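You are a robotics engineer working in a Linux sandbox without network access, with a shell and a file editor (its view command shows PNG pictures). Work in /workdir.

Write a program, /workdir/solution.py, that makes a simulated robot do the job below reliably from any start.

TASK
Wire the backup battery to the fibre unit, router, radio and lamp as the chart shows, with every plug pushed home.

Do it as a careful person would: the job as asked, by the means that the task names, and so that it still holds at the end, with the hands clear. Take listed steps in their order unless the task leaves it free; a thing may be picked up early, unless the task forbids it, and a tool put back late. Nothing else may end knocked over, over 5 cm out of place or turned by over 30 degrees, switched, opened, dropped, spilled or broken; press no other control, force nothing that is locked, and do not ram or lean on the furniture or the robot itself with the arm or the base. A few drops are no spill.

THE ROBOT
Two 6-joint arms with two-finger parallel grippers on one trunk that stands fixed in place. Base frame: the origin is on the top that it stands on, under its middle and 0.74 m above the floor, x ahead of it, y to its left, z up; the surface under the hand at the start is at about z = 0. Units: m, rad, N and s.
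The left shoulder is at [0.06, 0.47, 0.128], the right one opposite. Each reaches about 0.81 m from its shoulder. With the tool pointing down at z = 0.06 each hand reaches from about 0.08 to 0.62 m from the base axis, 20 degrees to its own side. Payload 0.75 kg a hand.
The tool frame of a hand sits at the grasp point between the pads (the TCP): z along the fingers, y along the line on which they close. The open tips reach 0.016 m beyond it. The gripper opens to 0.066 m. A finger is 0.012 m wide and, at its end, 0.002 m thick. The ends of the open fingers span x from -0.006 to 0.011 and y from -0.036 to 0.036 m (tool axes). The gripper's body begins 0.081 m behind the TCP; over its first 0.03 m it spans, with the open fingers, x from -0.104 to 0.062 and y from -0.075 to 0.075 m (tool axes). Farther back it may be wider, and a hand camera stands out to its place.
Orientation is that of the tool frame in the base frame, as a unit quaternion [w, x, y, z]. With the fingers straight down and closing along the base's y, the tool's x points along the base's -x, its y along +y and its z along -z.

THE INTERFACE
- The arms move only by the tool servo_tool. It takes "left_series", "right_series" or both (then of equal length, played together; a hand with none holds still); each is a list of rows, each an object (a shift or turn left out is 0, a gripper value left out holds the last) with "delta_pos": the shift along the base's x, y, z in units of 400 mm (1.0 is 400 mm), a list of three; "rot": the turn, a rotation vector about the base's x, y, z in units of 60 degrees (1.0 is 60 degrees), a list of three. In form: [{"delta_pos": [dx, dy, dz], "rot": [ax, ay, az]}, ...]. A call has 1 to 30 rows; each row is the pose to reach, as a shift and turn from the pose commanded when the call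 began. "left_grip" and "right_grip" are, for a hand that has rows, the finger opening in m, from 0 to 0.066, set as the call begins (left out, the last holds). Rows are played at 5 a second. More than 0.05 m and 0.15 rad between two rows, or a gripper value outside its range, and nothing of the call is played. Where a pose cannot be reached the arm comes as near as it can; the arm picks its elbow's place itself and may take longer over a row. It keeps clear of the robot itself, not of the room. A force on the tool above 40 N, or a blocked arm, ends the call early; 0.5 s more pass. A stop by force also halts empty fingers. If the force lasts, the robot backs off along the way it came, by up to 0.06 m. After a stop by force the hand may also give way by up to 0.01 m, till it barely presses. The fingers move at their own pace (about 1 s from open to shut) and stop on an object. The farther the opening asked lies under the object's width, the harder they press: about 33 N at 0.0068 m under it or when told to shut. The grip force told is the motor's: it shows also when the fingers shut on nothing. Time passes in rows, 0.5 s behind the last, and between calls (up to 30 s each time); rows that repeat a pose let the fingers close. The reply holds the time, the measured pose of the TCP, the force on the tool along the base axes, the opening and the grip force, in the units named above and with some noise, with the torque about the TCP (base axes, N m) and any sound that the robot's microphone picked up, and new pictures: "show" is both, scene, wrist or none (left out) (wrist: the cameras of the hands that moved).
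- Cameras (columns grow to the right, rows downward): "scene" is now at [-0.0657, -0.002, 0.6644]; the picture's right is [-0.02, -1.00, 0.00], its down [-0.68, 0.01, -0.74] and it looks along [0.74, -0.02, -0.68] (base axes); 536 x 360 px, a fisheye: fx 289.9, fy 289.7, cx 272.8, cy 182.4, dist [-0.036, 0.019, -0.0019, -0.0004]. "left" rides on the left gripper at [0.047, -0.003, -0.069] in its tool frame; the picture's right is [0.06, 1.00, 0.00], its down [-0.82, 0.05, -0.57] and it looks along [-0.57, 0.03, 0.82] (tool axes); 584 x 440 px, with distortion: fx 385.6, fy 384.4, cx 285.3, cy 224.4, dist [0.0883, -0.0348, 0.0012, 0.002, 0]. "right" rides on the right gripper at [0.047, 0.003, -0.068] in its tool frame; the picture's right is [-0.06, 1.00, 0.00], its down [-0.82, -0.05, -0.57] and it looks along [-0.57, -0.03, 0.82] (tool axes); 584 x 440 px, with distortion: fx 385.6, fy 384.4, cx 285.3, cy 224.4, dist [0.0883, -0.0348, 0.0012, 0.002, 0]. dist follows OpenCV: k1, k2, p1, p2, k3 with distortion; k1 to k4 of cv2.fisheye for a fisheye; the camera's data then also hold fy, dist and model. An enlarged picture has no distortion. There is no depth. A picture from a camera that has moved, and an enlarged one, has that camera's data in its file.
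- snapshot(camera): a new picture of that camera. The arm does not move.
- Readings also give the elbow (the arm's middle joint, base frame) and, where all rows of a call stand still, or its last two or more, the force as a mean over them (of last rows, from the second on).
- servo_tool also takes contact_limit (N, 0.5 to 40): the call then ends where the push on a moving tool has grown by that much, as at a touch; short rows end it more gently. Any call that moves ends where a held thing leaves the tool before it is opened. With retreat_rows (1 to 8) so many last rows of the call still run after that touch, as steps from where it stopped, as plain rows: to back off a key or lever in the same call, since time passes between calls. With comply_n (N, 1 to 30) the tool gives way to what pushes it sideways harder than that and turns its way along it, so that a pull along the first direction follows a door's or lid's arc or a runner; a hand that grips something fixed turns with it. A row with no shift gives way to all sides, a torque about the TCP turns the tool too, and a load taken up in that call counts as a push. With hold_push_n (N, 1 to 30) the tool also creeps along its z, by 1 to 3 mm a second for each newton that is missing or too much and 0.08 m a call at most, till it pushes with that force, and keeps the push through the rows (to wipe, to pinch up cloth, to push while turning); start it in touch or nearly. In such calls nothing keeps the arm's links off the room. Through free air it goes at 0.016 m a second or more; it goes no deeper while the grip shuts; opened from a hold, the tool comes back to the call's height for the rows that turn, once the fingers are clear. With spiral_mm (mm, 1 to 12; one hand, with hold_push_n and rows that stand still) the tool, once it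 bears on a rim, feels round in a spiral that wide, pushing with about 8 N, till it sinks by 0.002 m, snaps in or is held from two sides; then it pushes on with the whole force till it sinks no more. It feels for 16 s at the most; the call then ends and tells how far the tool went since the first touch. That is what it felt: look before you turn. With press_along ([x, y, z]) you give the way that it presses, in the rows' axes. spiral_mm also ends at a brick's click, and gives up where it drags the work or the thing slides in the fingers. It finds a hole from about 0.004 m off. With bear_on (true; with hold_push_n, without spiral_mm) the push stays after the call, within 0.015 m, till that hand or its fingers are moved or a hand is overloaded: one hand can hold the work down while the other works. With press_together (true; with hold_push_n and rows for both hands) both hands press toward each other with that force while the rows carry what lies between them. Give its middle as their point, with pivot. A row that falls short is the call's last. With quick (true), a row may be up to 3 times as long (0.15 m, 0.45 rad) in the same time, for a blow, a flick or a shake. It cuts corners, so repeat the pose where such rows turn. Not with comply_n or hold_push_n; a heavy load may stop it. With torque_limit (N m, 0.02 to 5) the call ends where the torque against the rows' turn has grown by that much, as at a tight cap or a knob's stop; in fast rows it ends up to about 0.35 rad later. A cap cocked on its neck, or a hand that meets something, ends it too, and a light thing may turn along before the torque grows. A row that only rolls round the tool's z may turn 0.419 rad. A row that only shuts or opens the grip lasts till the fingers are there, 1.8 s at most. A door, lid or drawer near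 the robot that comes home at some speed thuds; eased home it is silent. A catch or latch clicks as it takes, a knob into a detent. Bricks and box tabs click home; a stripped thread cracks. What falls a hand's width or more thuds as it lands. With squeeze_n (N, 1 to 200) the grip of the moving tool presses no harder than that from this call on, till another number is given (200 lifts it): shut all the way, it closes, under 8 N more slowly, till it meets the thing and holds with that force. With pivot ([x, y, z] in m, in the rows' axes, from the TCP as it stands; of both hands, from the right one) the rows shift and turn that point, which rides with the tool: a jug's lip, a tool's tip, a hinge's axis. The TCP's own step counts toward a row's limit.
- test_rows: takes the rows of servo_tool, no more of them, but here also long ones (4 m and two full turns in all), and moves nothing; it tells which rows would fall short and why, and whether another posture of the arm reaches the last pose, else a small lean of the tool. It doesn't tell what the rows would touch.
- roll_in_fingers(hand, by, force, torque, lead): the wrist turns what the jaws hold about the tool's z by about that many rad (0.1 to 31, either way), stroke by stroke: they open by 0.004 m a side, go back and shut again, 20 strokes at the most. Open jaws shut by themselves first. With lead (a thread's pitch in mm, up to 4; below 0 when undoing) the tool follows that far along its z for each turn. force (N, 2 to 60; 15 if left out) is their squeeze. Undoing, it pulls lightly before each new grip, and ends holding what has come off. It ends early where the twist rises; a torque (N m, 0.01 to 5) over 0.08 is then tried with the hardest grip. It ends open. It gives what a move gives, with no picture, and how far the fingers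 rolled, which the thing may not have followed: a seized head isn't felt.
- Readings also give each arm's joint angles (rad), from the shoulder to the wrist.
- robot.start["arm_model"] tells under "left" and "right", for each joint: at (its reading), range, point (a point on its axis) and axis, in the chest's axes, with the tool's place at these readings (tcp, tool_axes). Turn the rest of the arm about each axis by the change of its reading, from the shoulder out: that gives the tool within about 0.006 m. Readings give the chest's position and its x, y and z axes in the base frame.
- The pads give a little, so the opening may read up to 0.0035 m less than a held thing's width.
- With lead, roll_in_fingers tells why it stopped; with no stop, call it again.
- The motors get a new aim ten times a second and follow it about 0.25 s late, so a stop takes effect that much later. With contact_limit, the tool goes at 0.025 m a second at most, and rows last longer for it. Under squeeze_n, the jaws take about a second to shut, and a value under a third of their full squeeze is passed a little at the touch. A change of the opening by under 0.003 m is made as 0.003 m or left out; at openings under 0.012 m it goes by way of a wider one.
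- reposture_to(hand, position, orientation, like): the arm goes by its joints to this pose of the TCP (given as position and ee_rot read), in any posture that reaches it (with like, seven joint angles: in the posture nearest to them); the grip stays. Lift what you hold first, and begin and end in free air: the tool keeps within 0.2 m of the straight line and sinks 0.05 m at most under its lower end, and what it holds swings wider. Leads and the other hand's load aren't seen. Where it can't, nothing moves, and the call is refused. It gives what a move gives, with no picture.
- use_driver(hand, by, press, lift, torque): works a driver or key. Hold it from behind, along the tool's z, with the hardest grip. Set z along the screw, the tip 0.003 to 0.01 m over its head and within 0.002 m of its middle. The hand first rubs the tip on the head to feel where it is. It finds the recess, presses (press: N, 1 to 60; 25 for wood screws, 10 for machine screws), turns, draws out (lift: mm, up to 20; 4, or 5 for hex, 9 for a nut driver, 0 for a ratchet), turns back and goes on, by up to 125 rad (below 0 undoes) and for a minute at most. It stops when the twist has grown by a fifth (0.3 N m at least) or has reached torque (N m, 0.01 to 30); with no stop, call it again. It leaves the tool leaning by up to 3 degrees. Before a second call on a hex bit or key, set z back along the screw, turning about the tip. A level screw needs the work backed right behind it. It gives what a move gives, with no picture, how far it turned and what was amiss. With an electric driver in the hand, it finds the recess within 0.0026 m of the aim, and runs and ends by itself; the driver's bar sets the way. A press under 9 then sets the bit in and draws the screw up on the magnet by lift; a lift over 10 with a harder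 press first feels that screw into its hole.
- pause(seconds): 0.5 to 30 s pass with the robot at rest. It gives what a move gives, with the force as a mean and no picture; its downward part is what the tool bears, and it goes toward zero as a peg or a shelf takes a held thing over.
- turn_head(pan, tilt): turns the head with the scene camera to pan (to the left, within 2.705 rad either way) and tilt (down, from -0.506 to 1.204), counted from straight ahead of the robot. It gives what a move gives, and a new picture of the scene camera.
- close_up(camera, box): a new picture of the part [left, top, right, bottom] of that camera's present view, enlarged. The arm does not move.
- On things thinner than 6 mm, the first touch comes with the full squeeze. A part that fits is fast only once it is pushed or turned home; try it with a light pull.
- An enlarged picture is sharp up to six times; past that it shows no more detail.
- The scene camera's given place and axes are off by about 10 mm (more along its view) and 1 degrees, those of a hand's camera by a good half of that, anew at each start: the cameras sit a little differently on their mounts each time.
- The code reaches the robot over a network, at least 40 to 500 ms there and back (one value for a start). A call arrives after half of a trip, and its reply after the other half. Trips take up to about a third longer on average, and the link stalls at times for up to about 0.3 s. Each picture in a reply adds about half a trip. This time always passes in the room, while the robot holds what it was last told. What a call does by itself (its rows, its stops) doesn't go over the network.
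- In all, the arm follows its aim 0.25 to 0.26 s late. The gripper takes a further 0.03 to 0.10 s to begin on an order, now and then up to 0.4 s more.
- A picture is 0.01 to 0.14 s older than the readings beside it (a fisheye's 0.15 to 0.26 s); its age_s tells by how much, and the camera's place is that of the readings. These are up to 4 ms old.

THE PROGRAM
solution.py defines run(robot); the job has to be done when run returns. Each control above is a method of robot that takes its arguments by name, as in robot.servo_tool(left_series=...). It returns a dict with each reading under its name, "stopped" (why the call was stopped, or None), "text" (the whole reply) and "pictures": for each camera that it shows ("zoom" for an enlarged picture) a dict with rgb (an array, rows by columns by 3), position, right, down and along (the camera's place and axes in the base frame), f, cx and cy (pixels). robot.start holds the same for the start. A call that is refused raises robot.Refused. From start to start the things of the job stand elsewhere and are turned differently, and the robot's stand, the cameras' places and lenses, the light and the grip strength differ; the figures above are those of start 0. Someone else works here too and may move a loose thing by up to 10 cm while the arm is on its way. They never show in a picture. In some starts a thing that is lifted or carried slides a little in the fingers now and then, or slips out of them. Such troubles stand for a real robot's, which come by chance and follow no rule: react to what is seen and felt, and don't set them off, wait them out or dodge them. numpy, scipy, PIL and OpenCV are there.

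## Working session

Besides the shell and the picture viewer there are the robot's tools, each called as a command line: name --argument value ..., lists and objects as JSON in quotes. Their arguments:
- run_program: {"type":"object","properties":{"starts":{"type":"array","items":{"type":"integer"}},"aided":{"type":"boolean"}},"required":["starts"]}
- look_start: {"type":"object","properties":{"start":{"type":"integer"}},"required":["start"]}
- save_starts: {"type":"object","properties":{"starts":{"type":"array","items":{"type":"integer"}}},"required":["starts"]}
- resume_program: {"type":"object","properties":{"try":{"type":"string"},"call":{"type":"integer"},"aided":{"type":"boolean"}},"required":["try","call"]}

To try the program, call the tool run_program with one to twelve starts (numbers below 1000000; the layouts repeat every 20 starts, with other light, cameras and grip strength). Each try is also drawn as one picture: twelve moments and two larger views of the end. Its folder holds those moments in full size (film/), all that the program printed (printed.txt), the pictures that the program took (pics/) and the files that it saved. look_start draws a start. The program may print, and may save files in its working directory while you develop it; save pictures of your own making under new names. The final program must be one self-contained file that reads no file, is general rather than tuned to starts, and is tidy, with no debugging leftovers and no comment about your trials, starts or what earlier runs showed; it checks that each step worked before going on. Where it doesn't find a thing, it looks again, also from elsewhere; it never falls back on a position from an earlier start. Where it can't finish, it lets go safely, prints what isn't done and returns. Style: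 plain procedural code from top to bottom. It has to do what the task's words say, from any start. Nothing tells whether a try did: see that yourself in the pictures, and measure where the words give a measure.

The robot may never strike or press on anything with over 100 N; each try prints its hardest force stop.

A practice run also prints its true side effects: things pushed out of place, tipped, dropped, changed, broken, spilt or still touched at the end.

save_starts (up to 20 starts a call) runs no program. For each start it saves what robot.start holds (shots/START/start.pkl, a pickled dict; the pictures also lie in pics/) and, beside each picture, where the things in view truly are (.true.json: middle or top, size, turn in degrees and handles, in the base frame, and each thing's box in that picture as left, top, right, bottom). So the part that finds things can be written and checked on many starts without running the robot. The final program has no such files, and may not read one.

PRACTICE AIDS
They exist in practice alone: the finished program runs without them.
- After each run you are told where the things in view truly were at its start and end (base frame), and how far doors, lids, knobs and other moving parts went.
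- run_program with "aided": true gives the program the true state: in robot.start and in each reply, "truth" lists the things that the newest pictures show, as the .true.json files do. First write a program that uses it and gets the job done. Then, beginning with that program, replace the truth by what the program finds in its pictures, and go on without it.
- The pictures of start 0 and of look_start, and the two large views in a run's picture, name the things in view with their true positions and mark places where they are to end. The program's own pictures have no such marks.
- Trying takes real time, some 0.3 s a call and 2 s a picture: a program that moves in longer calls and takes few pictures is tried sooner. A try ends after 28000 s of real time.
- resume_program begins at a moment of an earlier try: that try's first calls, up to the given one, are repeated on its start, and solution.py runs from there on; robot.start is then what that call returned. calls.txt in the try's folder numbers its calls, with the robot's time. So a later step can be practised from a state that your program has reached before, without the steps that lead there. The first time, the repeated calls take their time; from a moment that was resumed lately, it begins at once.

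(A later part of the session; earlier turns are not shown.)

```bash
cd /workdir && cat src/p3_fit.py src/p4_room.py src/p5_table.py
```

```text
# ---------------------------------------------------------------- fitting shapes to edges
# A shape is a list of convex parts (corners, mix). The mix weighs red, green and blue so that the
# part is brighter than what lies around it; ANY_MIX stands for an edge of any colour.

ANY_MIX = (0.0, 0.0, 0.0)
HOLE_MIX = (-0.33, -0.33, -0.33)


def placed(corners, place, axes):
    return place + np.asarray(corners) @ axes.T


def box(xs, ys, zs):
    return np.array([[x, y, z] for x in xs for y in ys for z in zs], float)


def hull_of(view, corners):
    """The corners on the outline of a convex part, their pixels, and the outward normal of each side."""
    pixels = project(view, corners)
    ring = cv2.convexHull(pixels.astype(np.float32), returnPoints=False)[:, 0]
    sides = np.roll(pixels[ring], -1, axis=0) - pixels[ring]
    lengths = np.maximum(np.linalg.norm(sides, axis=1), 1e-9)
    return corners[ring], pixels[ring], sides[:, ::-1] * [1, -1] / lengths[:, None], lengths


def outline(view, parts, place, axes, spacing, covers):
    """Points on the outlines of the parts that nothing covers, with their outward normals and mixes."""
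    hulls = [hull_of(view, placed(corners, place, axes)) for corners, _ in parts]
    covers, found = [hull_of(view, corners) for corners in covers], []
    for hull, (_, mix) in zip(hulls, parts):
        ring, _, normals, lengths = hull
        marks = np.r_[0, np.cumsum(lengths)]
        along = np.arange(spacing / 2, min(marks[-1], 4000), spacing)
        side = np.searchsorted(marks, along) - 1
        share = ((along - marks[side]) / lengths[side])[:, None]
        points = ring[side] * (1 - share) + np.roll(ring, -1, axis=0)[side] * share
        pixels = project(view, points)
        shown = np.all((pixels > 3) & (pixels < np.array(view.rgb.shape[1::-1]) - 4), axis=1)
        for _, rim, outward, _ in covers + [other for other in hulls if other is not hull and mix is not HOLE_MIX]:
            shown &= ((pixels[:, None] - rim) * outward).sum(2).max(1) > 2.5
        found.append(np.c_[points, normals[side], np.tile(mix, (len(side), 1))][shown])
    return np.split(np.concatenate(found), [3, 5], axis=1)


def edge_strength(drop, mixes):
    return np.where(mixes.any(-1), (drop * mixes).sum(-1), 0.6 * np.linalg.norm(drop, axis=-1))


def slide_shape(view, parts, place, axes, reach, contrast, depths=(0.0,), covers=()):
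    """Try the shape at all shifts across the line of sight; gives the share of edges met at the best, and its place."""
    sight = unit(place - view.place)
    best = (0.0, place)
    for depth in depths:
        moved = place + depth * sight
        scale = view.focal[0] / ((moved - view.place) @ view.axes[:, 2])
        stride = max(1.5, reach * scale / 22)
        points, normals, mixes = outline(view, parts, moved, axes, max(0.0018 * scale, 3.0), covers)
        if len(points) < 8:
            continue
        pixels, normals = project(view, points), normals * (1 + stride)
        steps = np.arange(-reach * scale, reach * scale + stride, stride)
        shifts = np.stack(np.meshgrid(steps, steps), -1).reshape(-1, 1, 2)
        drop = sample(view.smooth, shifts + pixels - normals) - sample(view.smooth, shifts + pixels + normals)
        scores = np.clip(edge_strength(drop, mixes) / contrast, -0.3, 1).mean(1)
        if scores.max() > best[0]:
            best = (scores.max(), moved + view.axes[:, :2] @ shifts[scores.argmax(), 0] / scale)
    return best


def find_edges(view, pixels, normals, mixes, reach):
    """How far along each normal the strongest edge lies, and how strong it is."""
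    steps = np.arange(-reach - 1.5, reach + 1.6, 0.5)
    profile = sample(view.smooth, pixels[:, None] + steps[:, None] * normals[:, None])
    drop = edge_strength(profile[:, :-4] - profile[:, 4:], mixes[:, None])
    peak = (drop * (1 - 0.4 * (steps[2:-2] / reach) ** 2))[:, 1:-1].argmax(1) + 1
    before, at, after = (drop[np.arange(len(drop)), peak + k] for k in (-1, 0, 1))
    fine = np.clip(0.25 * (after - before) / np.maximum(2 * at - before - after, 1e-3), -0.5, 0.5)
    return steps[peak + 2] + fine, at


def fit_shape(view, parts, place, axes, spread, contrast, covers=(), reaches=(10, 7, 4, 3, 2, 2)):
    """Lay the outlines on the picture's edges; spread is how far place and turn may be off, in the shape's axes."""
    change, share = np.zeros(6), 0.0
    spread = np.array(spread, float)
    moved, turned = place, axes
    for reach in reaches:
        points, normals, mixes = outline(view, parts, moved, turned, 3.0, covers)
        if len(points) < 20:
            return SimpleNamespace(place=place, axes=axes, share=0.0)
        pixels = project(view, points)
        gaps, strength = find_edges(view, pixels, normals, mixes, reach)
        motions = list(axes.T) + [np.cross(axis, points - moved) for axis in axes.T]
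        slopes = np.transpose([((project(view, points + 1e-5 * motion) - pixels) * normals).sum(1) / 1e-5
                               for motion in motions])
        trust = np.clip(strength / contrast - 0.3, 0, 1)
        step = np.zeros(6)
        for width in (2.0, 1.0, 0.6, 0.5):
            weights = trust * np.maximum(0, 1 - ((gaps - slopes @ step) / (0.6 + width * reach)) ** 2) ** 2
            step = np.linalg.solve(slopes.T * weights @ slopes + np.diag(spread ** -2),
                                   slopes.T @ (weights * gaps) - change / spread ** 2)
        change += step
        moved, turned = place + axes @ change[:3], axes @ turn(change[3:])
        share = np.mean((trust > 0.1) * np.maximum(0, 1 - ((gaps - slopes @ step) / 2.5) ** 2))
    return SimpleNamespace(place=moved, axes=turned, share=share)


# ---------------------------------------------------------------- the shapes of fingers, plugs and sockets

FINGER = np.r_[box((-0.001, 0.009), (0.0, 0.0013), [0.016]), box((-0.0147, 0.0167), (0.0036, 0.0193), [-0.024])]
FINGER_MIX = (-1.0, 0.0, 1.0)
METAL_MIX = (-0.6, 0.0, 1.0)
MIX = {'blue': (-0.5, 0.0, 1.0), 'yellow': (0.5, 0.5, -0.6), 'orange': (1.0, 0.0, -0.6), 'white': (0.0, 0.0, 1.0)}
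BODY = 0.028
# Widths and heights of the body, the metal tip, the socket's plate and its hole; then the tip's length.
KINDS = {'round': SimpleNamespace(body=(0.01244, 0.01244), tip=(0.0055, 0.0055), plate=(0.014, 0.014),
                                  hole=(0.00625, 0.0061), length=0.0093),
         'flat': SimpleNamespace(body=(0.017, 0.010), tip=(0.012, 0.0045), plate=(0.022, 0.014),
                                 hole=(0.01305, 0.0054), length=0.009),
         'small': SimpleNamespace(body=(0.017, 0.010), tip=(0.0083, 0.0026), plate=(0.022, 0.014),
                                  hole=(0.00945, 0.0034), length=0.0065)}


def fingers(width):
    return [(FINGER + Y * width / 2) * [1, side, 1] for side in (1, -1)]


def section(x, size, radius, steps=4):
    """Points round a cross-section with rounded corners, square to the x axis."""
    angles = np.linspace(0, np.pi / 2, steps + 1)
    corner = np.c_[np.full(steps + 1, x), np.array(size) / 2 - radius + radius * np.c_[np.cos(angles), np.sin(angles)]]
    return np.concatenate([corner * [1, y, z] for y in (1, -1) for z in (1, -1)])


def plug_body(kind):
    """The body's corners; the plug's x points out of its tip, from the body's middle."""
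    size, rounding, rings = np.array(KINDS[kind].body), 0.001 if kind == 'round' else 0.0018, []
    for angle in np.linspace(0, np.pi / 2, 4):
        inset = rounding * (1 - np.cos(angle))
        radius = (size[0] / 2 if kind == 'round' else rounding) - inset
        rings.append(section(rounding * (1 - np.sin(angle)) - BODY / 2, size - 2 * inset, radius))
    rear = np.concatenate(rings)
    return np.r_[rear, section(BODY / 2, size, size[0] / 2) if kind == 'round' else rear * [-1, 1, 1]]


def plug_tip(kind):
    size, end = np.array(KINDS[kind].tip), BODY / 2 + KINDS[kind].length
    nose = size / 2 if kind == 'round' else size * [1, 0.5] - [0.0012, 0]
    return np.concatenate([section(x, across, across[0] / 2 if kind == 'round' else 0.0)
                           for x, across in ((BODY / 2, size), (end - 0.002, size), (end, nose))])


def plug_collar(margin=0.0):
    return np.concatenate([section(-BODY / 2 - behind, (2 * radius, 2 * radius), radius)
                           for behind, radius in ((0.0, 0.0036 + margin), (0.011, 0.00275 + 2 * margin))])


def socket_parts(kind):
    """The hole and the plate round it; the socket's x points into it."""
    sizes = KINDS[kind]
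    return [(section(-0.0004, sizes.hole, sizes.hole[1] / 2 if kind == 'round' else 0.0, 8), HOLE_MIX),
            (section(0, sizes.plate, 0.0), ANY_MIX)]


def calibrate_camera(job, hand, view):
    """Find the open fingertips against the table, and from them where the camera sits on the hand."""
    place, axes = view.tool
    parts = [(corners, FINGER_MIX) for corners in fingers(opening(job, hand))]
    _, guess = slide_shape(view, parts, place, axes, 0.016, 30, np.arange(-0.026, 0.027, 0.002))
    fit = fit_shape(view, parts, guess, axes, [0.003] * 3 + [0.004] * 3, 12)
    if fit.share > 0.7:
        job.mount[hand].error = job.mount[hand].error - axes.T @ (fit.place - place)
    return fit.share > 0.7


# ---------------------------------------------------------------- keeping clear of the things on the board

# Boxes in the board's frame (its origin lies under the middle of the battery's face): x from, y from, x to, y to, top.
OBSTACLES = np.array([[-0.13, -0.106, 0.0, 0.106, 0.108],      # battery
                      [-0.074, -0.062, -0.056, 0.062, 0.149],  # its handle
                      [-0.06, 0.13, 0.0, 0.27, 0.106],         # radio
                      [-0.047, 0.236, -0.043, 0.252, 0.15],    # its aerial
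                      [-0.047, 0.229, -0.043, 0.24, 0.19],
                      [-0.046, 0.229, -0.046, 0.229, 0.23],
                      [-0.09, 0.305, -0.005, 0.387, 0.153],    # lamp
                      [-0.09, -0.39, 0.0, 0.39, 0.070],        # router, fibre unit and the lamp's foot
                      [-0.095, -0.275, -0.075, -0.15, 0.162],  # the router's aerials
                      *([-0.3, -0.202, -0.09 - 0.36 * top, 0.21, top]  # the chart, which leans back
                        for top in np.linspace(0.16, 0.41, 14))])
HAND = np.concatenate([box((-0.015, 0.017), (-0.035, 0.035), [-0.025]),
                       box((-0.022, 0.03), (-0.05, 0.0, 0.05), [-0.06]),
                       box((-0.03, 0.005, 0.04), np.linspace(-0.075, 0.075, 9), (-0.081, -0.11)),
                       box((-0.04, -0.055, -0.07, -0.085), (-0.022, 0.0, 0.022), [-0.099]),
                       box([-0.104], (-0.022, 0.0, 0.022), (-0.11, -0.13)),
                       box([0.065], (-0.022, 0.022), (-0.065, -0.1))])


def clearance(job, hand, place, axes):
    """How far hand and arm keep off the table and the things on the board, beyond the room that errors need."""
    arm = arm_points(job, hand, place, axes)
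    points = np.r_[(placed(HAND, place, job.tilt[hand].T @ axes) - job.board.place) @ job.board.axes, arm]
    room = np.r_[0.002 + 0.06 * np.linalg.norm(HAND, axis=1), np.full(len(arm), ARM_RADIUS)]
    beyond = np.maximum(points[:, None] - OBSTACLES[:, 2:], 0)
    beyond[..., :2] = np.maximum(beyond[..., :2], OBSTACLES[:, :2] - points[:, None, :2])
    return np.min(np.minimum(np.linalg.norm(beyond, axis=2).min(1), points[:, 2]) - room)


def feasible(job, hand, place, axes, slack=0.0):
    """Whether the hand can take this pose, with so much reach and half as much room to spare."""
    return reachable(hand, place, axes, slack, 0.06 + 5 * slack) and clearance(job, hand, place, axes) > slack / 2


def travel(job, hand, place, axes, grip=None, heights=(0.10, 0.14, 0.18, 0.22), pace=0.035):
    """Go up, across and down to a pose, no higher than it takes to keep clear; the other arm makes way first."""
    if job.busy not in (None, hand):
        park(job, job.busy)
    job.busy = hand
    start, start_axes = tool_pose(job, hand)
    for height in heights:
        poses = [(np.r_[start[:2], max(start[2], height)], start_axes), (np.r_[place[:2], max(place[2], height)], axes),
                 (place, axes)]
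        path = [forward(hand, joints)[:2] for joints in joint_path(job, hand, poses[:2], 0.02)]
        if all(clearance(job, hand, *pose) > 0 for pose in path if pose[0][2] > height - 0.005):
            break
    move(job, hand, *poses, pace=pace, grip=grip)


def park_pose(hand):
    return np.array([0.42, 0.46 * SIDE[hand], 0.22]), hand_axes(100 * SIDE[hand])


def park(job, hand):
    job.busy = hand
    travel(job, hand, *park_pose(hand), heights=(0.14, 0.18, 0.22))
    take_command(job, hand, *park_pose(hand))
    job.trim[hand], job.busy = np.zeros(6), None


# ---------------------------------------------------------------- finding the leads on the table

COLOURS = tuple(MIX)
BOARD_EDGE = 0.014
TABLE_EDGES = (0.29, 0.58)
# The ways a plug may lie: level, on its edge, rolled or pitched.
TILTS = (0 * X, np.pi / 2 * X, 0.55 * X, -0.55 * X, 0.35 * Y, -0.35 * Y)
# Where to look for a plug, counted from where it should be: all over the table, then in between.
SEARCH_STEPS = [0.075 * step for step in sorted(range(-14, 15), key=lambda step: (step % 2, abs(step)))]


def colour_of(rgb):
    """The number of the lead colour that each pixel is nearest to."""
    red, green, blue = np.moveaxis(np.asarray(rgb, float), -1, 0)
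    return np.select([blue > 1.35 * red, blue > 0.68 * red, green - blue > 0.7 * (red - blue)],
                     [COLOURS.index(name) for name in ('blue', 'white', 'yellow')], COLOURS.index('orange'))


def table_map(job, hand, view, middle, half, height=0.004):
    """The table round a point as seen from above, 1 mm a cell: the cells, which are seen, and the lead colour in each."""
    xs, ys = (middle[k] + np.arange(-half[k], half[k], 0.001) for k in (0, 1))
    cells = np.stack(np.meshgrid(xs, ys, [height], indexing='ij'), -1)[:, :, 0]
    pixels = project(view, cells)
    free = np.ones(view.rgb.shape[:2], np.uint8)
    for corners in fingers(opening(job, hand)):
        longer = np.r_[corners, corners[4:] + (corners[4:] - corners[:4]) * 0.3]
        cv2.fillConvexPoly(free, np.clip(hull_of(view, placed(longer, *view.tool))[1], -9000, 9000).astype(np.int32), 0)
    for socket in [socket for socket in job.sockets.values() if socket.filled]:
        corners = placed(box((-0.045, 0.0), *[(-0.013, 0.013)] * 2), socket.place, socket.axes)
        cv2.fillConvexPoly(free, np.clip(hull_of(view, corners)[1], -9000, 9000).astype(np.int32), 0)
    free = cv2.erode(free, np.ones((7, 7)), borderValue=0)
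    ahead, across, _ = np.moveaxis((cells - job.board.place) @ job.board.axes, -1, 0)
    seen = (sample(free, pixels) > 0) & (ahead > BOARD_EDGE) & (ahead < TABLE_EDGES[0]) & (np.abs(across) < TABLE_EDGES[1])
    rgb = sample(view.rgb, pixels)
    if seen.any():
        rgb[~seen] = np.median(rgb[seen], axis=0)
    wood = cv2.medianBlur(rgb, 51).astype(float) + 1
    colours = colour_of(rgb)
    stands_out = np.where(colours == COLOURS.index('blue'), rgb[..., 2] > 1.3 * wood[..., 2],
                          (rgb / wood)[..., :2].mean(-1) > 1.27)
    return SimpleNamespace(cells=cells, seen=seen, colours=np.where(seen & stands_out, colours, -1))


def plug_guesses(table, colour):
    """Where the map holds something of this colour with the outline of a plug, the likeliest first."""
    own = (table.colours == COLOURS.index(colour)).astype(np.float32)
    own_or_hidden = np.maximum(own, 0.5 * ((table.colours >= 0) | ~table.seen)).astype(np.float32)
    x, y = np.mgrid[-30:31, -30:31]
    scores, angles = [], np.arange(0, 360, 10)
    for angle in angles:
        along, across = x * heading(angle)[0] + y * heading(angle)[1], abs(y * heading(angle)[0] - x * heading(angle)[1])
        body, collar = (abs(along) < 13) & (across < 5.5), (abs(along + 22) < 6) & (across < 2.5)
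        flanks, ahead = (abs(along) < 18) & (abs(across - 12.5) < 2), (abs(along - 22) < 5) & (across < 7)
        scores.append(cv2.filter2D(own_or_hidden, -1, body / body.sum(), borderType=cv2.BORDER_CONSTANT)
                      + cv2.filter2D(own, -1, 0.3 * (body / body.sum() + collar / collar.sum() - ahead / ahead.sum())
                                     - flanks / flanks.sum(), borderType=cv2.BORDER_CONSTANT))
    best, guesses = np.max(scores, 0), []
    while best.max() > 1.1 and len(guesses) < 6:
        row, column = np.unravel_index(best.argmax(), best.shape)
        guesses.append(SimpleNamespace(place=table.cells[row, column] * [1, 1, 0] + 0.006 * Z, score=best.max(),
                                       axes=turn(Z * np.radians(angles[np.argmax(scores, 0)[row, column]]))))
        cv2.circle(best, (int(column), int(row)), 30, 0, -1)
    return guesses


def fit_plug(view, colour, kind, place, axes, spread, covers, reaches=(12, 8, 5, 3, 2)):
    fit = SimpleNamespace(place=place, axes=axes)
    for mix, contrast, stage in ((MIX[colour], 20, reaches), (ANY_MIX, 12, (3, 2, 2))):
        fit = fit_shape(view, [(plug_body(kind), mix)], fit.place, fit.axes, spread, contrast,
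                        [*covers, placed(plug_collar(0.0005), fit.place, fit.axes)], stage)
    return SimpleNamespace(colour=colour, kind=kind, **vars(fit))


def has_colour(view, plug):
    top = placed(box(np.linspace(-0.012, 0.012, 9), (-0.003, 0, 0.003), [0.002]), plug.place, plug.axes)
    return COLOURS[colour_of(np.median(sample(view.smooth, project(view, top)[None])[0], axis=0))] == plug.colour


def match_plug(view, colour, kind, place, axes, reach, covers):
    """Fit a whole plug near a pose; its score counts body, collar and tip, and favours one that lies level."""
    parts = [(plug_body(kind), MIX[colour]), (plug_collar(), MIX[colour]), (plug_tip(kind), METAL_MIX)]
    span = np.linalg.norm(place - view.place)
    spread = [0.05 * span] * 3 + [0.03 if kind == 'round' else 0.1, 0.06, 0.1]
    _, place = slide_shape(view, parts, place, axes, reach, 40, np.linspace(-0.09, 0.09, 7) * span, covers)
    fit = fit_shape(view, parts, place, axes, spread, 20, covers, (12, 8, 5))
    plug = fit_plug(view, colour, kind, fit.place, fit.axes, spread, covers, (3, 2))
    covers = [*covers, placed(plug_body(kind), plug.place, plug.axes)]
    collar, metal = (slide_shape(view, [part], plug.place, plug.axes, 0.0005, 25, covers=covers)[0] for part in parts[1:])
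    plug.score = plug.share + 0.4 * metal + 0.3 * collar - 0.2 * min(abs(plug.axes[2, 1]), 0.4) - 0.2 * abs(plug.axes[2, 0])
    return plug


def recognise_plug(job, hand, guess, colour, kinds, reach=0.006, turns=TILTS):
    """Enlarge a guess; gives the plug there, with how far its kind leads over the others, or None."""
    view = close_up(job, hand, guess.place + box(*[(-0.024 - reach, 0.024 + reach)] * 2, [0.0]))
    if view is None:
        return None
    covers = [placed(corners, *view.tool) for corners in fingers(opening(job, hand))]
    fits = []
    for vector in turns:
        axes = turn(Z * np.radians(bearing_of(guess.axes))) @ turn(vector)
        fits += [match_plug(view, colour, kind, guess.place, axes, reach, covers)
                 for kind in kinds if kind != 'round' or not vector[0]]
        if max(fit.score for fit in fits) > 1.42:
            break
    plug = max(fits, key=lambda fit: fit.score)
    plug.lead = plug.score - max([fit.score for fit in fits if fit.kind != plug.kind], default=0.0)
    trace('recognise', colour, plug.kind, plug.score, plug.share, 'lead', plug.lead, plug.place, 'bearing', bearing_of(plug.axes), 'tilt', np.degrees(np.arcsin(plug.axes[2, :2])), len(fits))
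    if plug.share < 0.5 or plug.score < 0.85 or abs(plug.place[2]) > 0.035 or not has_colour(view, plug):
        return None
    # Its size tells only roughly how far off it is, but it cannot lie under the table's top.
    sight = plug.place - view.place
    plug.place = plug.place + sight * max(0.0, 0.003 - plug.place[2]) / sight[2]
    return plug


def look_down(job, across):
    """Look at the table from above, at this distance to the left; gives the hand that looks and the table's map."""
    hand = 'left' if across > (-0.03 if job.busy == 'left' else 0.03) else 'right'
    ahead, stand = job.board.place[0] + 0.16, SIDE[hand] * max(0.11, abs(across))
    for height in (0.32, 0.30, 0.28):
        pose = aim_camera(job, hand, np.array([ahead, stand, height]), (ahead - 0.005, across, 0), 50 * stand)
        if reachable(hand, *pose):
            break
    travel(job, hand, *pose, grip=0.066)
    return hand, table_map(job, hand, snapshot(job, hand), (ahead + 0.005, across), (0.16, 0.18))


def find_plug(job, socket, within):
    """Look over the table for a socket's loose plug, from where it is thought to lie outwards."""
    glimpsed, job.glimpsed = job.glimpsed, None
    if glimpsed:
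        return glimpsed
    mate = job.sockets[socket.mate]
    looks = [socket.lies + step for step in SEARCH_STEPS
             if abs(step) < within and abs(socket.lies + step - job.board.place[1]) < 0.58]
    for count, across in enumerate(looks):
        hand, table = look_down(job, across)
        guesses = [guess for guess in plug_guesses(table, socket.colour) if abs(guess.place[1] - socket.lies) < within]
        trace('look', hand, across, [np.r_[guess.place[:2], guess.score] for guess in guesses])
        for guess in sorted(guesses, key=lambda guess: (guess.score < 1.4, abs(guess.place[1] - socket.lies)))[:3]:
            plug = recognise_plug(job, hand, guess, socket.colour, sorted({socket.kind, mate.kind}), turns=TILTS + (np.pi * Z,))
            if plug and plug.lead > 0.15:
                if plug.kind == socket.kind:
                    return plug
            elif guess.score > 1.3 and np.abs(guess.place[1] - np.array(looks[:count + 1])).min() > 0.05:
                looks.insert(count + 1, guess.place[1])
            elif plug and (mate.filled or abs(plug.place[1] - socket.lies) < abs(plug.place[1] - mate.lies)):
                # Its tip does not tell which end this is, but the other end is elsewhere.
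                plug.kind = socket.kind
                return plug
    raise Lost('no loose %s plug is in sight' % socket.colour)
```

```bash
cd /workdir && cat src/p6_board.py src/p7_pick.py
```

```text
# ---------------------------------------------------------------- the board and its sockets

# Each socket's kind, its distance to the left of the battery's middle, and how much nearer its plate's glare makes it look.
SOCKETS = {'9 V': ('round', -0.075, 0.0011), '12 V': ('round', -0.025, 0.0011),
           'USB A': ('flat', 0.025, 0.0), 'USB B': ('flat', 0.075, 0.0),
           'router': ('round', -0.202, 0.0009), 'fibre unit': ('round', -0.346, 0.0),
           'radio': ('small', 0.198, 0.0002), 'lamp': ('round', 0.346, 0.0008)}
PORTS = tuple(SOCKETS)[:4]
SOCKET_HEIGHT = 0.042
INWARDS = np.diag([-1.0, -1.0, 1.0])


def match_ports(view, face):
    """How well and where a row of dark holes in light plates lies on the upright plane at this distance."""
    ys, zs = np.arange(-0.30, 0.26, 0.001), np.arange(0.01, 0.075, 0.001)
    cells = np.stack(np.meshgrid([face], ys, zs, indexing='ij'), -1)[0]
    light = sample(view.smooth.min(2), project(view, cells))
    scores = []
    for kind, across, _ in (SOCKETS[port] for port in PORTS):
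        wide = round((KINDS[kind].plate[0] + KINDS[kind].hole[0]) * 250)
        rim = np.min([np.roll(light, step, (0, 1)) for step in ((wide, 0), (-wide, 0), (0, 5), (0, -5))], axis=0)
        spot = cv2.dilate(np.clip((rim - light) / (rim + 20), 0, 1), np.ones((3, 3)))
        scores.append(np.roll(spot, -round(across * 1000), 0))
    total = np.sort(scores, axis=0)[:3].mean(0)
    return total.max(), cells[np.unravel_index(total.argmax(), total.shape)]


def find_board(job):
    """Find the battery's ports; the devices stand in a row with them."""
    for hand, stand, towards in (('left', 0.13, 0.0), ('right', -0.13, -0.03), ('left', 0.17, 0.07), ('right', -0.17, -0.1)):
        travel(job, hand, *aim_camera(job, hand, np.array([0.47, stand, 0.21]), (0.30, towards, 0.04), 15 * SIDE[hand]),
               grip=0.066)
        view = snapshot(job, hand)
        score, place = max((match_ports(view, face) for face in np.arange(0.23, 0.385, 0.005)), key=lambda match: match[0])
        parts = [(corners - Y * SOCKETS[port][1], mix) for port in PORTS for corners, mix in socket_parts(SOCKETS[port][0])]
        covers = [placed(corners, *view.tool) for corners in fingers(opening(job, hand))]
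        fit = fit_shape(view, parts, place, INWARDS, [0.01] * 3 + [0.05] * 3, 15, covers, (4, 3, 2, 2))
        trace('board', score, place, fit.share, fit.place)
        if score > 0.25 and fit.share > 0.7:
            job.board = SimpleNamespace(place=fit.place * [1, 1, 0], axes=np.eye(3))
            return
    raise Setback('the battery is not in sight')


def tool_for(place, axes, held):
    """The tool pose that puts what it holds, given in the tool's frame, at this pose."""
    tool_axes = axes @ held.axes.T
    return place - tool_axes @ held.place, tool_axes


def plug_before(socket, gap):
    """The pose of a plug whose tip is this far in front of the socket."""
    return socket.place - socket.axes[:, 0] * (gap + KINDS[socket.kind].length + BODY / 2), socket.axes


def find_hole(view, socket, reach):
    """How clearly and where, near a socket's place, a dark hole lies in a light plate."""
    size = np.array(KINDS[socket.kind].hole)
    steps = np.arange(-reach, reach, 0.0004)
    shifts = np.stack(np.meshgrid([0.0], steps, steps), -1).reshape(-1, 1, 3)
    hole, plate = (sample(view.smooth.min(2), project(view, placed(shifts + section(0, ring, ring[1] / 2), socket.place, socket.axes)))
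                   for ring in (0.55 * size, size + 0.0045))
    light = np.percentile(plate, 20, axis=1)
    scores = (light - hole.max(1)) / (light + 20)
    return scores.max(), placed(shifts[scores > scores.max() - 0.05].mean(0)[0], socket.place, socket.axes)


def fit_socket(view, socket, reach, covers):
    """Find a socket whose hole is in full view."""
    score, place = find_hole(view, socket, reach)
    parts = socket_parts(socket.kind)
    _, place = slide_shape(view, parts, place, socket.axes, 0.0015, 40, np.linspace(-reach, reach, 13), covers)
    fit = fit_shape(view, parts, place, socket.axes, [reach / 3] * 3 + [0.06] * 3, 10, covers, (6, 4, 3, 2, 2))
    trace(' hole', score)
    fit.share *= score > 0.4
    return fit


def look_at_socket(job, socket, reach):
    """Stand the empty hand in front of a socket, as it will hold the plug; gives the hand and the socket's fit."""
    hand = 'left' if socket.place[1] > 0.03 else 'right'
    axes = hand_axes(10 * SIDE[hand], 12)
    place = socket.place + [0.06, 0, 0.03]
    travel(job, hand, place, axes, grip=0.045, heights=(0.07, 0.1, 0.14, 0.18))
    view = close_up(job, hand, placed(box((-0.03, 0), *[(-0.016 - reach, 0.016 + reach)] * 2), socket.place, socket.axes))
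    if view is None:
        raise Setback('the socket of the %s is out of view' % socket.name)
    return hand, fit_socket(view, socket, reach, [placed(corners, *view.tool) for corners in fingers(opening(job, hand))])


def find_sockets(job):
    """Look at each socket from near by, and lay the board's frame along them."""
    job.sockets, seen_axes = {}, {}
    for name in ('radio', 'lamp', 'USB B', 'USB A', '12 V', '9 V', 'router', 'fibre unit'):
        kind, across, _ = SOCKETS[name]
        socket = SimpleNamespace(name=name, kind=kind, axes=job.board.axes @ INWARDS, across=across, filled=False,
                                 place=placed([0, across, SOCKET_HEIGHT], job.board.place, job.board.axes))
        for reach in (0.016, 0.024):
            hand, fit = look_at_socket(job, socket, reach)
            trace('socket', name, fit.share, fit.place, np.degrees(turn_vector(fit.axes @ INWARDS)))
            if fit.share > 0.6:
                break
        else:
            raise Setback('the socket of the %s is not in sight' % name)
        socket.place = fit.place
        job.sockets[name] = socket
        seen_axes.setdefault(hand, []).append(fit.axes)
        offsets = np.array([known.across for known in job.sockets.values()])
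        places = np.array([known.place for known in job.sockets.values()])
        spread = offsets - offsets.mean()
        job.board.axes = turn(-Z * (spread @ places[:, 0]) / (spread @ spread + 0.005))
        job.board.place = (places.mean(0) - job.board.axes[:, 1] * offsets.mean()) * [1, 1, 0]
        # The sockets are level, so the slant at which a hand sees them is the error of its readings.
        for hand, seen in seen_axes.items():
            job.tilt[hand] = turn(np.median([turn_vector(axes @ INWARDS @ job.board.axes.T) for axes in seen], axis=0))


def calibrate_cameras(job):
    for hand in HANDS:
        for across in (0.40, 0.30, 0.22, 0.35):
            travel(job, hand, *aim_camera(job, hand, np.array([0.48, across * SIDE[hand], 0.28]),
                                          (0.46, across * SIDE[hand], 0), 20 * SIDE[hand]), grip=0.04, heights=(0.2,))
            set_grip(job, hand, 0.04)
            view = close_up(job, hand, placed(box((-0.015, 0.02), (-0.042, 0.042), [0.016]), *tool_pose(job, hand)))
            if calibrate_camera(job, hand, view):
                break
        else:
            raise Setback('the %s fingertips are not in sight' % hand)


# ---------------------------------------------------------------- picking plugs up and laying them down
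# A grip is a hand with a facing (180 when the plug points away from the camera, else 0), a pitch and a roll.

PAD_MIDDLE = 0.004
PUSH_GRIP = -0.005
COLLAR_GRIP = -BODY / 2 - 0.008
LEANS = (0, 10, -10, 20, -20)
PITCHES = range(-40, 31, 10)
LOOK_HEIGHTS = (0.06, 0.025)
CARRY_HEIGHTS = (0.085, 0.12, 0.16, 0.2)


def bearing_of(axes):
    return np.degrees(np.arctan2(axes[1, 0], axes[0, 0]))


def lying(kind, place, bearing):
    return SimpleNamespace(kind=kind, place=np.r_[place[:2], KINDS[kind].body[1] / 2], axes=turn(Z * np.radians(bearing)))


def on_edge(plug):
    return plug.kind != 'round' and abs(plug.axes[2, 1]) > 0.7


def grip_pose(plug, grip, shift=PUSH_GRIP):
    """The tool pose that holds a plug this far ahead of its middle, the fingertips just off the table."""
    pitch = np.radians(grip.pitch)
    slope = np.clip(np.arcsin(plug.axes[2, 0]), -0.35, 0.35)
    # A flat plug is met square to its sides, however it lies.
    twist = 0.0 if plug.kind == 'round' else np.clip(np.arctan(plug.axes[2, 1] / plug.axes[2, 2]), -0.35, 0.35) * (not on_edge(plug))
    axes = turn(Z * np.radians(bearing_of(plug.axes))) @ turn(-Y * slope) @ turn(X * twist)
    axes = axes @ hand_axes(grip.facing, grip.pitch, grip.roll)
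    depth = 0.016 - (KINDS[plug.kind].body[1] / 2 - 0.0004 - 0.005 * abs(np.sin(pitch))) / np.cos(pitch)
    return plug.place + plug.axes[:, 0] * shift - axes @ [PAD_MIDDLE, 0, depth], axes


def can_take(job, plug, grip, slack):
    place, axes = grip_pose(plug, grip)
    return feasible(job, grip.hand, place, axes, slack) and reachable(grip.hand, place - axes[:, 2] * 0.045, axes, slack - 0.005)


def turns_short_way(hand, first, second):
    """Whether the wrist gets from one pose to the other without winding the lead round the long way."""
    midway = forward(hand, (inverse(hand, *first) + inverse(hand, *second)) / 2)[1]
    return midway[:2, 1] @ unit(first[1][:2, 1] + second[1][:2, 1] + 1e-9) > 0.5


def upright_grip(job, plug, hand, facing, slack, pitches, rolls):
    """The least leaning grip with this hand and facing that reaches the plug, or None."""
    for pitch, roll in sorted(product(pitches, rolls), key=lambda lean: np.hypot(lean[0] - 3, 1.6 * lean[1])):
        grip = SimpleNamespace(hand=hand, facing=facing, pitch=pitch, roll=roll)
        if can_take(job, plug, grip, slack):
            return grip
    return None


def push_pose(job, socket, grip, gap, shift=PUSH_GRIP):
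    """The tool pose that holds a plug with this grip, its tip at a gap from the socket."""
    place, axes = plug_before(SimpleNamespace(**{**vars(socket), 'axes': job.board.axes @ INWARDS}), gap)
    place, axes = grip_pose(SimpleNamespace(kind=socket.kind, place=place, axes=axes),
                            SimpleNamespace(**{**vars(grip), 'roll': grip.lean}), shift)
    return place, job.tilt[grip.hand] @ axes


def joint_ways(jacobian, way):
    """Which way each joint turns when the tool moves along a way."""
    return np.sign(np.linalg.solve(jacobian, np.r_[way, 0, 0, 0]))


def stances(job, socket, shift, leans, hands=HANDS):
    """The hands, pitches and sideways leans for a push into a socket; first those where least friction shows as force."""
    grips = [SimpleNamespace(hand=hand, facing=180, pitch=pitch, roll=0, lean=lean)
             for hand in hands for pitch in (5, 8, 11, 14, 18, 22, 26, 30, 34) for lean in leans]
    for slack in (0.004, 0.0, -0.004, -0.008):
        found = [grip for grip in grips if all(feasible(job, grip.hand, *push_pose(job, socket, grip, gap, shift), slack)
                                               for gap in (-KINDS[socket.kind].length, 0.005))]
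        if found:
            break
    for grip in found:
        jacobian = forward(grip.hand, inverse(grip.hand, *push_pose(job, socket, grip, 0.0, shift)))[2]
        friction = np.linalg.solve(jacobian.T, FRICTION * STIFFNESS * joint_ways(jacobian, -X))[:3]
        grip.cost = np.linalg.norm(1.5 * friction - 15 * X) + 0.4 * abs(grip.pitch - 18) + 0.2 * abs(grip.lean)
    return sorted(found, key=lambda grip: grip.cost)[:10]


def pushing_grip(job, plug, socket, slack):
    """A grip that takes the plug where it lies and can push it into the socket, or None."""
    for roll in LEANS if plug.kind == 'round' else (0, 8, -8):
        for stance in socket.stances:
            grip = SimpleNamespace(**{**vars(stance), 'roll': roll})
            if can_take(job, plug, grip, slack) and turns_short_way(grip.hand, grip_pose(plug, grip),
                                                                    push_pose(job, socket, grip, 0)):
                return grip
    return None


def free_spots(job, plug, wanted):
    """Places on the table for a plug, first those near the wanted one and clear of the other leads."""
    _, table = look_down(job, wanted[1])
    others = (table.colours >= 0) & (table.colours != COLOURS.index(plug.colour))
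    room = cv2.distanceTransform((~others).astype(np.uint8), cv2.DIST_L2, 3) / 1000
    spots = []
    for cell, free in zip(table.cells[::15, ::15].reshape(-1, 3), room[::15, ::15].ravel()):
        ahead, across, _ = (cell - job.board.place) @ job.board.axes
        if 0.07 < ahead < 0.23 and abs(across) < 0.52:
            spots.append((np.linalg.norm(cell[:2] - wanted[:2]) + 8 * max(0.0, 0.035 - free), cell))
    return [cell for _, cell in sorted(spots, key=lambda spot: spot[0])]


def plan_lay(job, plug, grips, spots, turn_by, rolls):
    """The first spot where one of the grips can lay the plug down, so turned; gives that grip, the plug and the grip there."""
    for cell, grip in product(spots, grips):
        laid = lying(plug.kind, cell, bearing_of(plug.axes) + turn_by)
        pitches = [pitch for pitch in PITCHES if abs(pitch - grip.pitch) <= 20]
        put = upright_grip(job, laid, grip.hand, grip.facing, 0.0, pitches, rolls)
        if put and turns_short_way(grip.hand, grip_pose(plug, grip), grip_pose(laid, put)):
            return grip, laid, put
    return None


def plan_shift(job, plug, spots, turn_by):
    """Choose a grip, one of the spots and the grip to lay the plug down there, turned as far as the wrist allows."""
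    for slack, share in ((0.012, 1.0), (0.012, 0.6), (0.0, 1.0), (0.012, 0.3), (0.0, 0.5), (0.0, 0.0)):
        # The fingers roll a flat plug with them, and too far rolled it ends on its edge.
        rolls = range(-30, 31, 10) if plug.kind == 'round' else (0, 10, -10) if slack else (0, 10, -10, 20, -20)
        grips = filter(None, [upright_grip(job, plug, hand, facing, slack, PITCHES, rolls) for hand in HANDS for facing in (0, 180)])
        grips = sorted(grips, key=lambda grip: np.hypot(grip.pitch, 1.6 * grip.roll) + grip.facing / 100)
        plan = plan_lay(job, plug, grips, spots, share * turn_by, rolls)
        if plan:
            return plan
    raise Setback('the %s plug lies out of reach' % plug.colour)


def cluttered(table, plug, shift, within):
    """How much of the other leads lies this near to the plug's left and right sides, where the fingers would come down."""
    along, across, _ = np.moveaxis((table.cells - plug.place) @ turn(Z * np.radians(bearing_of(plug.axes))), -1, 0)
    beside = np.abs(across) - KINDS[plug.kind].body[0] / 2
    other = (table.colours >= 0) & (table.colours != COLOURS.index(plug.colour))
    near = other & (np.abs(along - shift) < 0.007) & (beside > 0.0005) & (beside < within)
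    return np.array([np.sum(near & (across > 0)), np.sum(near & (across < 0))])


def rolled_like(axes, model):
    across = unit(np.cross(np.cross(axes[:, 0], model[:, 1]), axes[:, 0]))
    return np.c_[axes[:, 0], across, np.cross(axes[:, 0], across)]


def in_tool(view, plug):
    """A plug's pose, and its tip, in the frame of the tool that carries the camera."""
    place, axes = (plug.place - view.tool[0]) @ view.tool[1], view.tool[1].T @ plug.axes
    tip = place + axes[:, 0] * (BODY / 2 + KINDS[plug.kind].length)
    return SimpleNamespace(**{**vars(plug), 'place': place, 'axes': axes, 'tip': tip})


def held_now(job, hand, plug):
    """Look at the plug between the fingers; gives its pose in the tool's frame."""
    view = close_up(job, hand, placed(plug.place + box(*[(-0.017, 0.017)] * 2, [0.0]), *tool_pose(job, hand)))
    half = KINDS[plug.kind].body[0] / 2
    pads = [placed(box((-0.004, 0.010), (side * (half - 0.002), side * (half + 0.003)), (0.0105, 0.011)), *view.tool)
            for side in (1, -1)]
    place, axes = placed(plug.place, *view.tool), view.tool[1] @ plug.axes
    spread = [0.003, 0.002, 0.003, 0.2 if plug.kind == 'round' else 0.03, 0.15, 0.05]
    fit = max((fit_plug(view, plug.colour, plug.kind, place, axes @ turn(X * roll), spread, pads, (8, 6, 4, 3))
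               for roll in ((0.0, 0.2) if plug.kind == 'round' else (0.0,))), key=lambda candidate: candidate.share)
    for pitch in (0.0, 0.2, -0.2) if fit.share < 0.8 else ():
        tilted = axes @ turn(Y * pitch)
        _, slid = slide_shape(view, [(plug_body(plug.kind), MIX[plug.colour])], place, tilted, 0.007, 40, (-0.002, 0.002), pads)
        fit = max(fit, fit_plug(view, plug.colour, plug.kind, slid, tilted, spread, pads, (16, 12, 8, 5, 3)),
                  key=lambda candidate: candidate.share)
    if plug.kind == 'round':
        fit.axes = rolled_like(fit.axes, axes)
    fit = in_tool(view, fit)
    trace('held', fit.share, fit.place * 1000, fit.tip * 1000, np.degrees(turn_vector(fit.axes @ np.diag([-1, 1, -1.]))), opening(job, hand))
    if fit.share < 0.55 or abs(fit.place[1]) > 0.003:
        raise Setback('the %s plug is not between the fingers' % plug.colour)
    return fit


def pick_up(job, plug, grip, shifts, firmly=False):
    """Take a plug off the table, where its sides are free; gives the pose it should have in the tool's frame."""
    hand, width = grip.hand, KINDS[plug.kind].body[0]
    place, axes = grip_pose(plug, grip)
    travel(job, hand, place - axes[:, 2] * LOOK_HEIGHTS[0], axes, grip=0.05)
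    table = table_map(job, hand, snapshot(job, hand), plug.place, (0.06, 0.06))
    guesses = [guess for guess in plug_guesses(table, plug.colour) if guess.axes[:, 0] @ plug.axes[:, 0] > 0.8]
    looks = (recognise_plug(job, hand, guess, plug.colour, [plug.kind], reach) for guess, reach
             in [(guess, 0.006) for guess in guesses[:1]] + [(plug, 0.012)])
    seen = next(filter(None, looks), None)
    if not seen:
        raise Setback('the %s plug is no longer where it was' % plug.colour)
    shifts = [shift for shift in np.roll(shifts, job.setbacks) if feasible(job, hand, *grip_pose(seen, grip, shift), -0.004)]
    shift = min(shifts, key=lambda shift: cluttered(table, seen, shift, 0.009).sum() // 6, default=0.0)
    crowded = cluttered(table, seen, shift, 0.003).sum() >= 6
    trace('pick', plug.colour, plug.kind, vars(grip), seen.place, bearing_of(seen.axes), shift, cluttered(table, seen, shift, 0.009), cluttered(table, seen, shift, 0.003))
    if not shifts or (firmly and (crowded or on_edge(seen))):
        job.glimpsed = seen
        raise Setback('the %s plug cannot be taken this way' % plug.colour)
    # Where another lead is near, the finger comes down close to the plug and wedges the two apart.
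    left, right = np.where(cluttered(table, seen, shift, 0.009) < 8, 0.0055, 0.0012)
    aside = heading(bearing_of(seen.axes) + 90) * (left - right) / 2
    place, axes = grip_pose(seen, grip, shift)
    nudge(job, hand, place + aside - axes[:, 2] * LOOK_HEIGHTS[1], axes)
    seen = recognise_plug(job, hand, seen, plug.colour, [plug.kind]) or seen
    place, axes = grip_pose(seen, grip, shift)
    set_grip(job, hand, width + left + right)
    nudge(job, hand, place + aside - axes[:, 2] * 0.014, axes)
    move(job, hand, (place + aside + Z * (0.002 if crowded else 0.0), axes), pace=0.004)
    trace(' down', (tool_pose(job, hand)[0] - place) @ axes * 1000, place[2])
    if firmly and (place - tool_pose(job, hand)[0]) @ axes[:, 2] > 0.005:
        raise Setback('the fingers do not get down beside the %s plug' % plug.colour)
    job.holding = 'loose'
    set_grip(job, hand, 0.0)
    least = KINDS[plug.kind].body[0 if firmly else 1] - 0.004
    if least < opening(job, hand) < width + (0.002 if firmly else 0.004):
        lifted = place + Z * 0.035 + X * max(0.0, job.board.place[0] + 0.06 - place[0]), axes
        move(job, hand, (place + Z * 0.015, axes), lifted, pace=0.008)
        if opening(job, hand) > least:
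            seen.place, seen.axes = (seen.place - place) @ axes * [1, 0, 1], hand_axes(grip.facing, grip.pitch).T
            return seen
    raise Setback('the fingers missed the %s plug' % plug.colour)


def let_go(job, hand, width=0.032):
    """Open the fingers and draw them straight back."""
    set_grip(job, hand, width)
    job.holding = None
    place, axes = tool_pose(job, hand)
    move(job, hand, (place - axes[:, 2] * 0.03, axes), pace=0.008)
    renew_command(job, hand)


def shift_plug(job, plug, spots, turn_by, by_way_of=None):
    """Lay a plug down at one of the spots, turned; gives how far to the left it then lies."""
    grip, laid, put = plan_shift(job, plug, spots, turn_by)
    trace('shift', plug.place, bearing_of(plug.axes), 'to', laid.place, bearing_of(laid.axes), vars(put))
    pick_up(job, plug, grip, (0.0, PUSH_GRIP, 0.004, -0.009, 0.008))
    hand, (place, axes) = grip.hand, grip_pose(laid, put, 0.0)
    if plug.kind != 'round' and opening(job, hand) < 0.013:
        # It stood on its edge and is held by its faces; let go at a slant, it falls flat. The two sides are tried in turn.
        job.slant = -job.slant
        turn_by = wrap(bearing_of(laid.axes) - bearing_of(plug.axes))
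        _, laid, put = plan_lay(job, plug, [grip], spots, turn_by, [job.slant]) or (grip, laid, put)
        place, axes = grip_pose(laid, put, 0.0)
        place = place + Z * 0.009
        trace('tip over', laid.place, vars(put))
    if by_way_of is not None:
        travel(job, hand, by_way_of, tool_pose(job, hand)[1], heights=CARRY_HEIGHTS, pace=0.02)
    # The plug comes in tip first, so that its lead trails straight behind it and does not swing it round.
    behind = [place - laid.axes[:, 0] * run + Z * (0.02 + 0.2 * run) for run in (0.15, 0.12, 0.09, 0.06, 0.03, 0.0)]
    behind = next((point for point in behind if feasible(job, hand, point, lean_to_reach(job, hand, point, axes), -0.001)
                   and np.linalg.norm(wrist_offset(hand, point, axes)) < REACH + 0.06), behind[-1])
    trace(' trail', behind, place)
    if by_way_of is None:
        travel(job, hand, behind, axes, heights=CARRY_HEIGHTS, pace=0.02)
    move(job, hand, (behind, axes), (place + Z * 0.015, axes), pace=0.015)
    move(job, hand, (place + Z * 0.002, axes), pace=0.006)
    let_go(job, hand, opening(job, hand) + 0.016)
    return laid.place[1]
```

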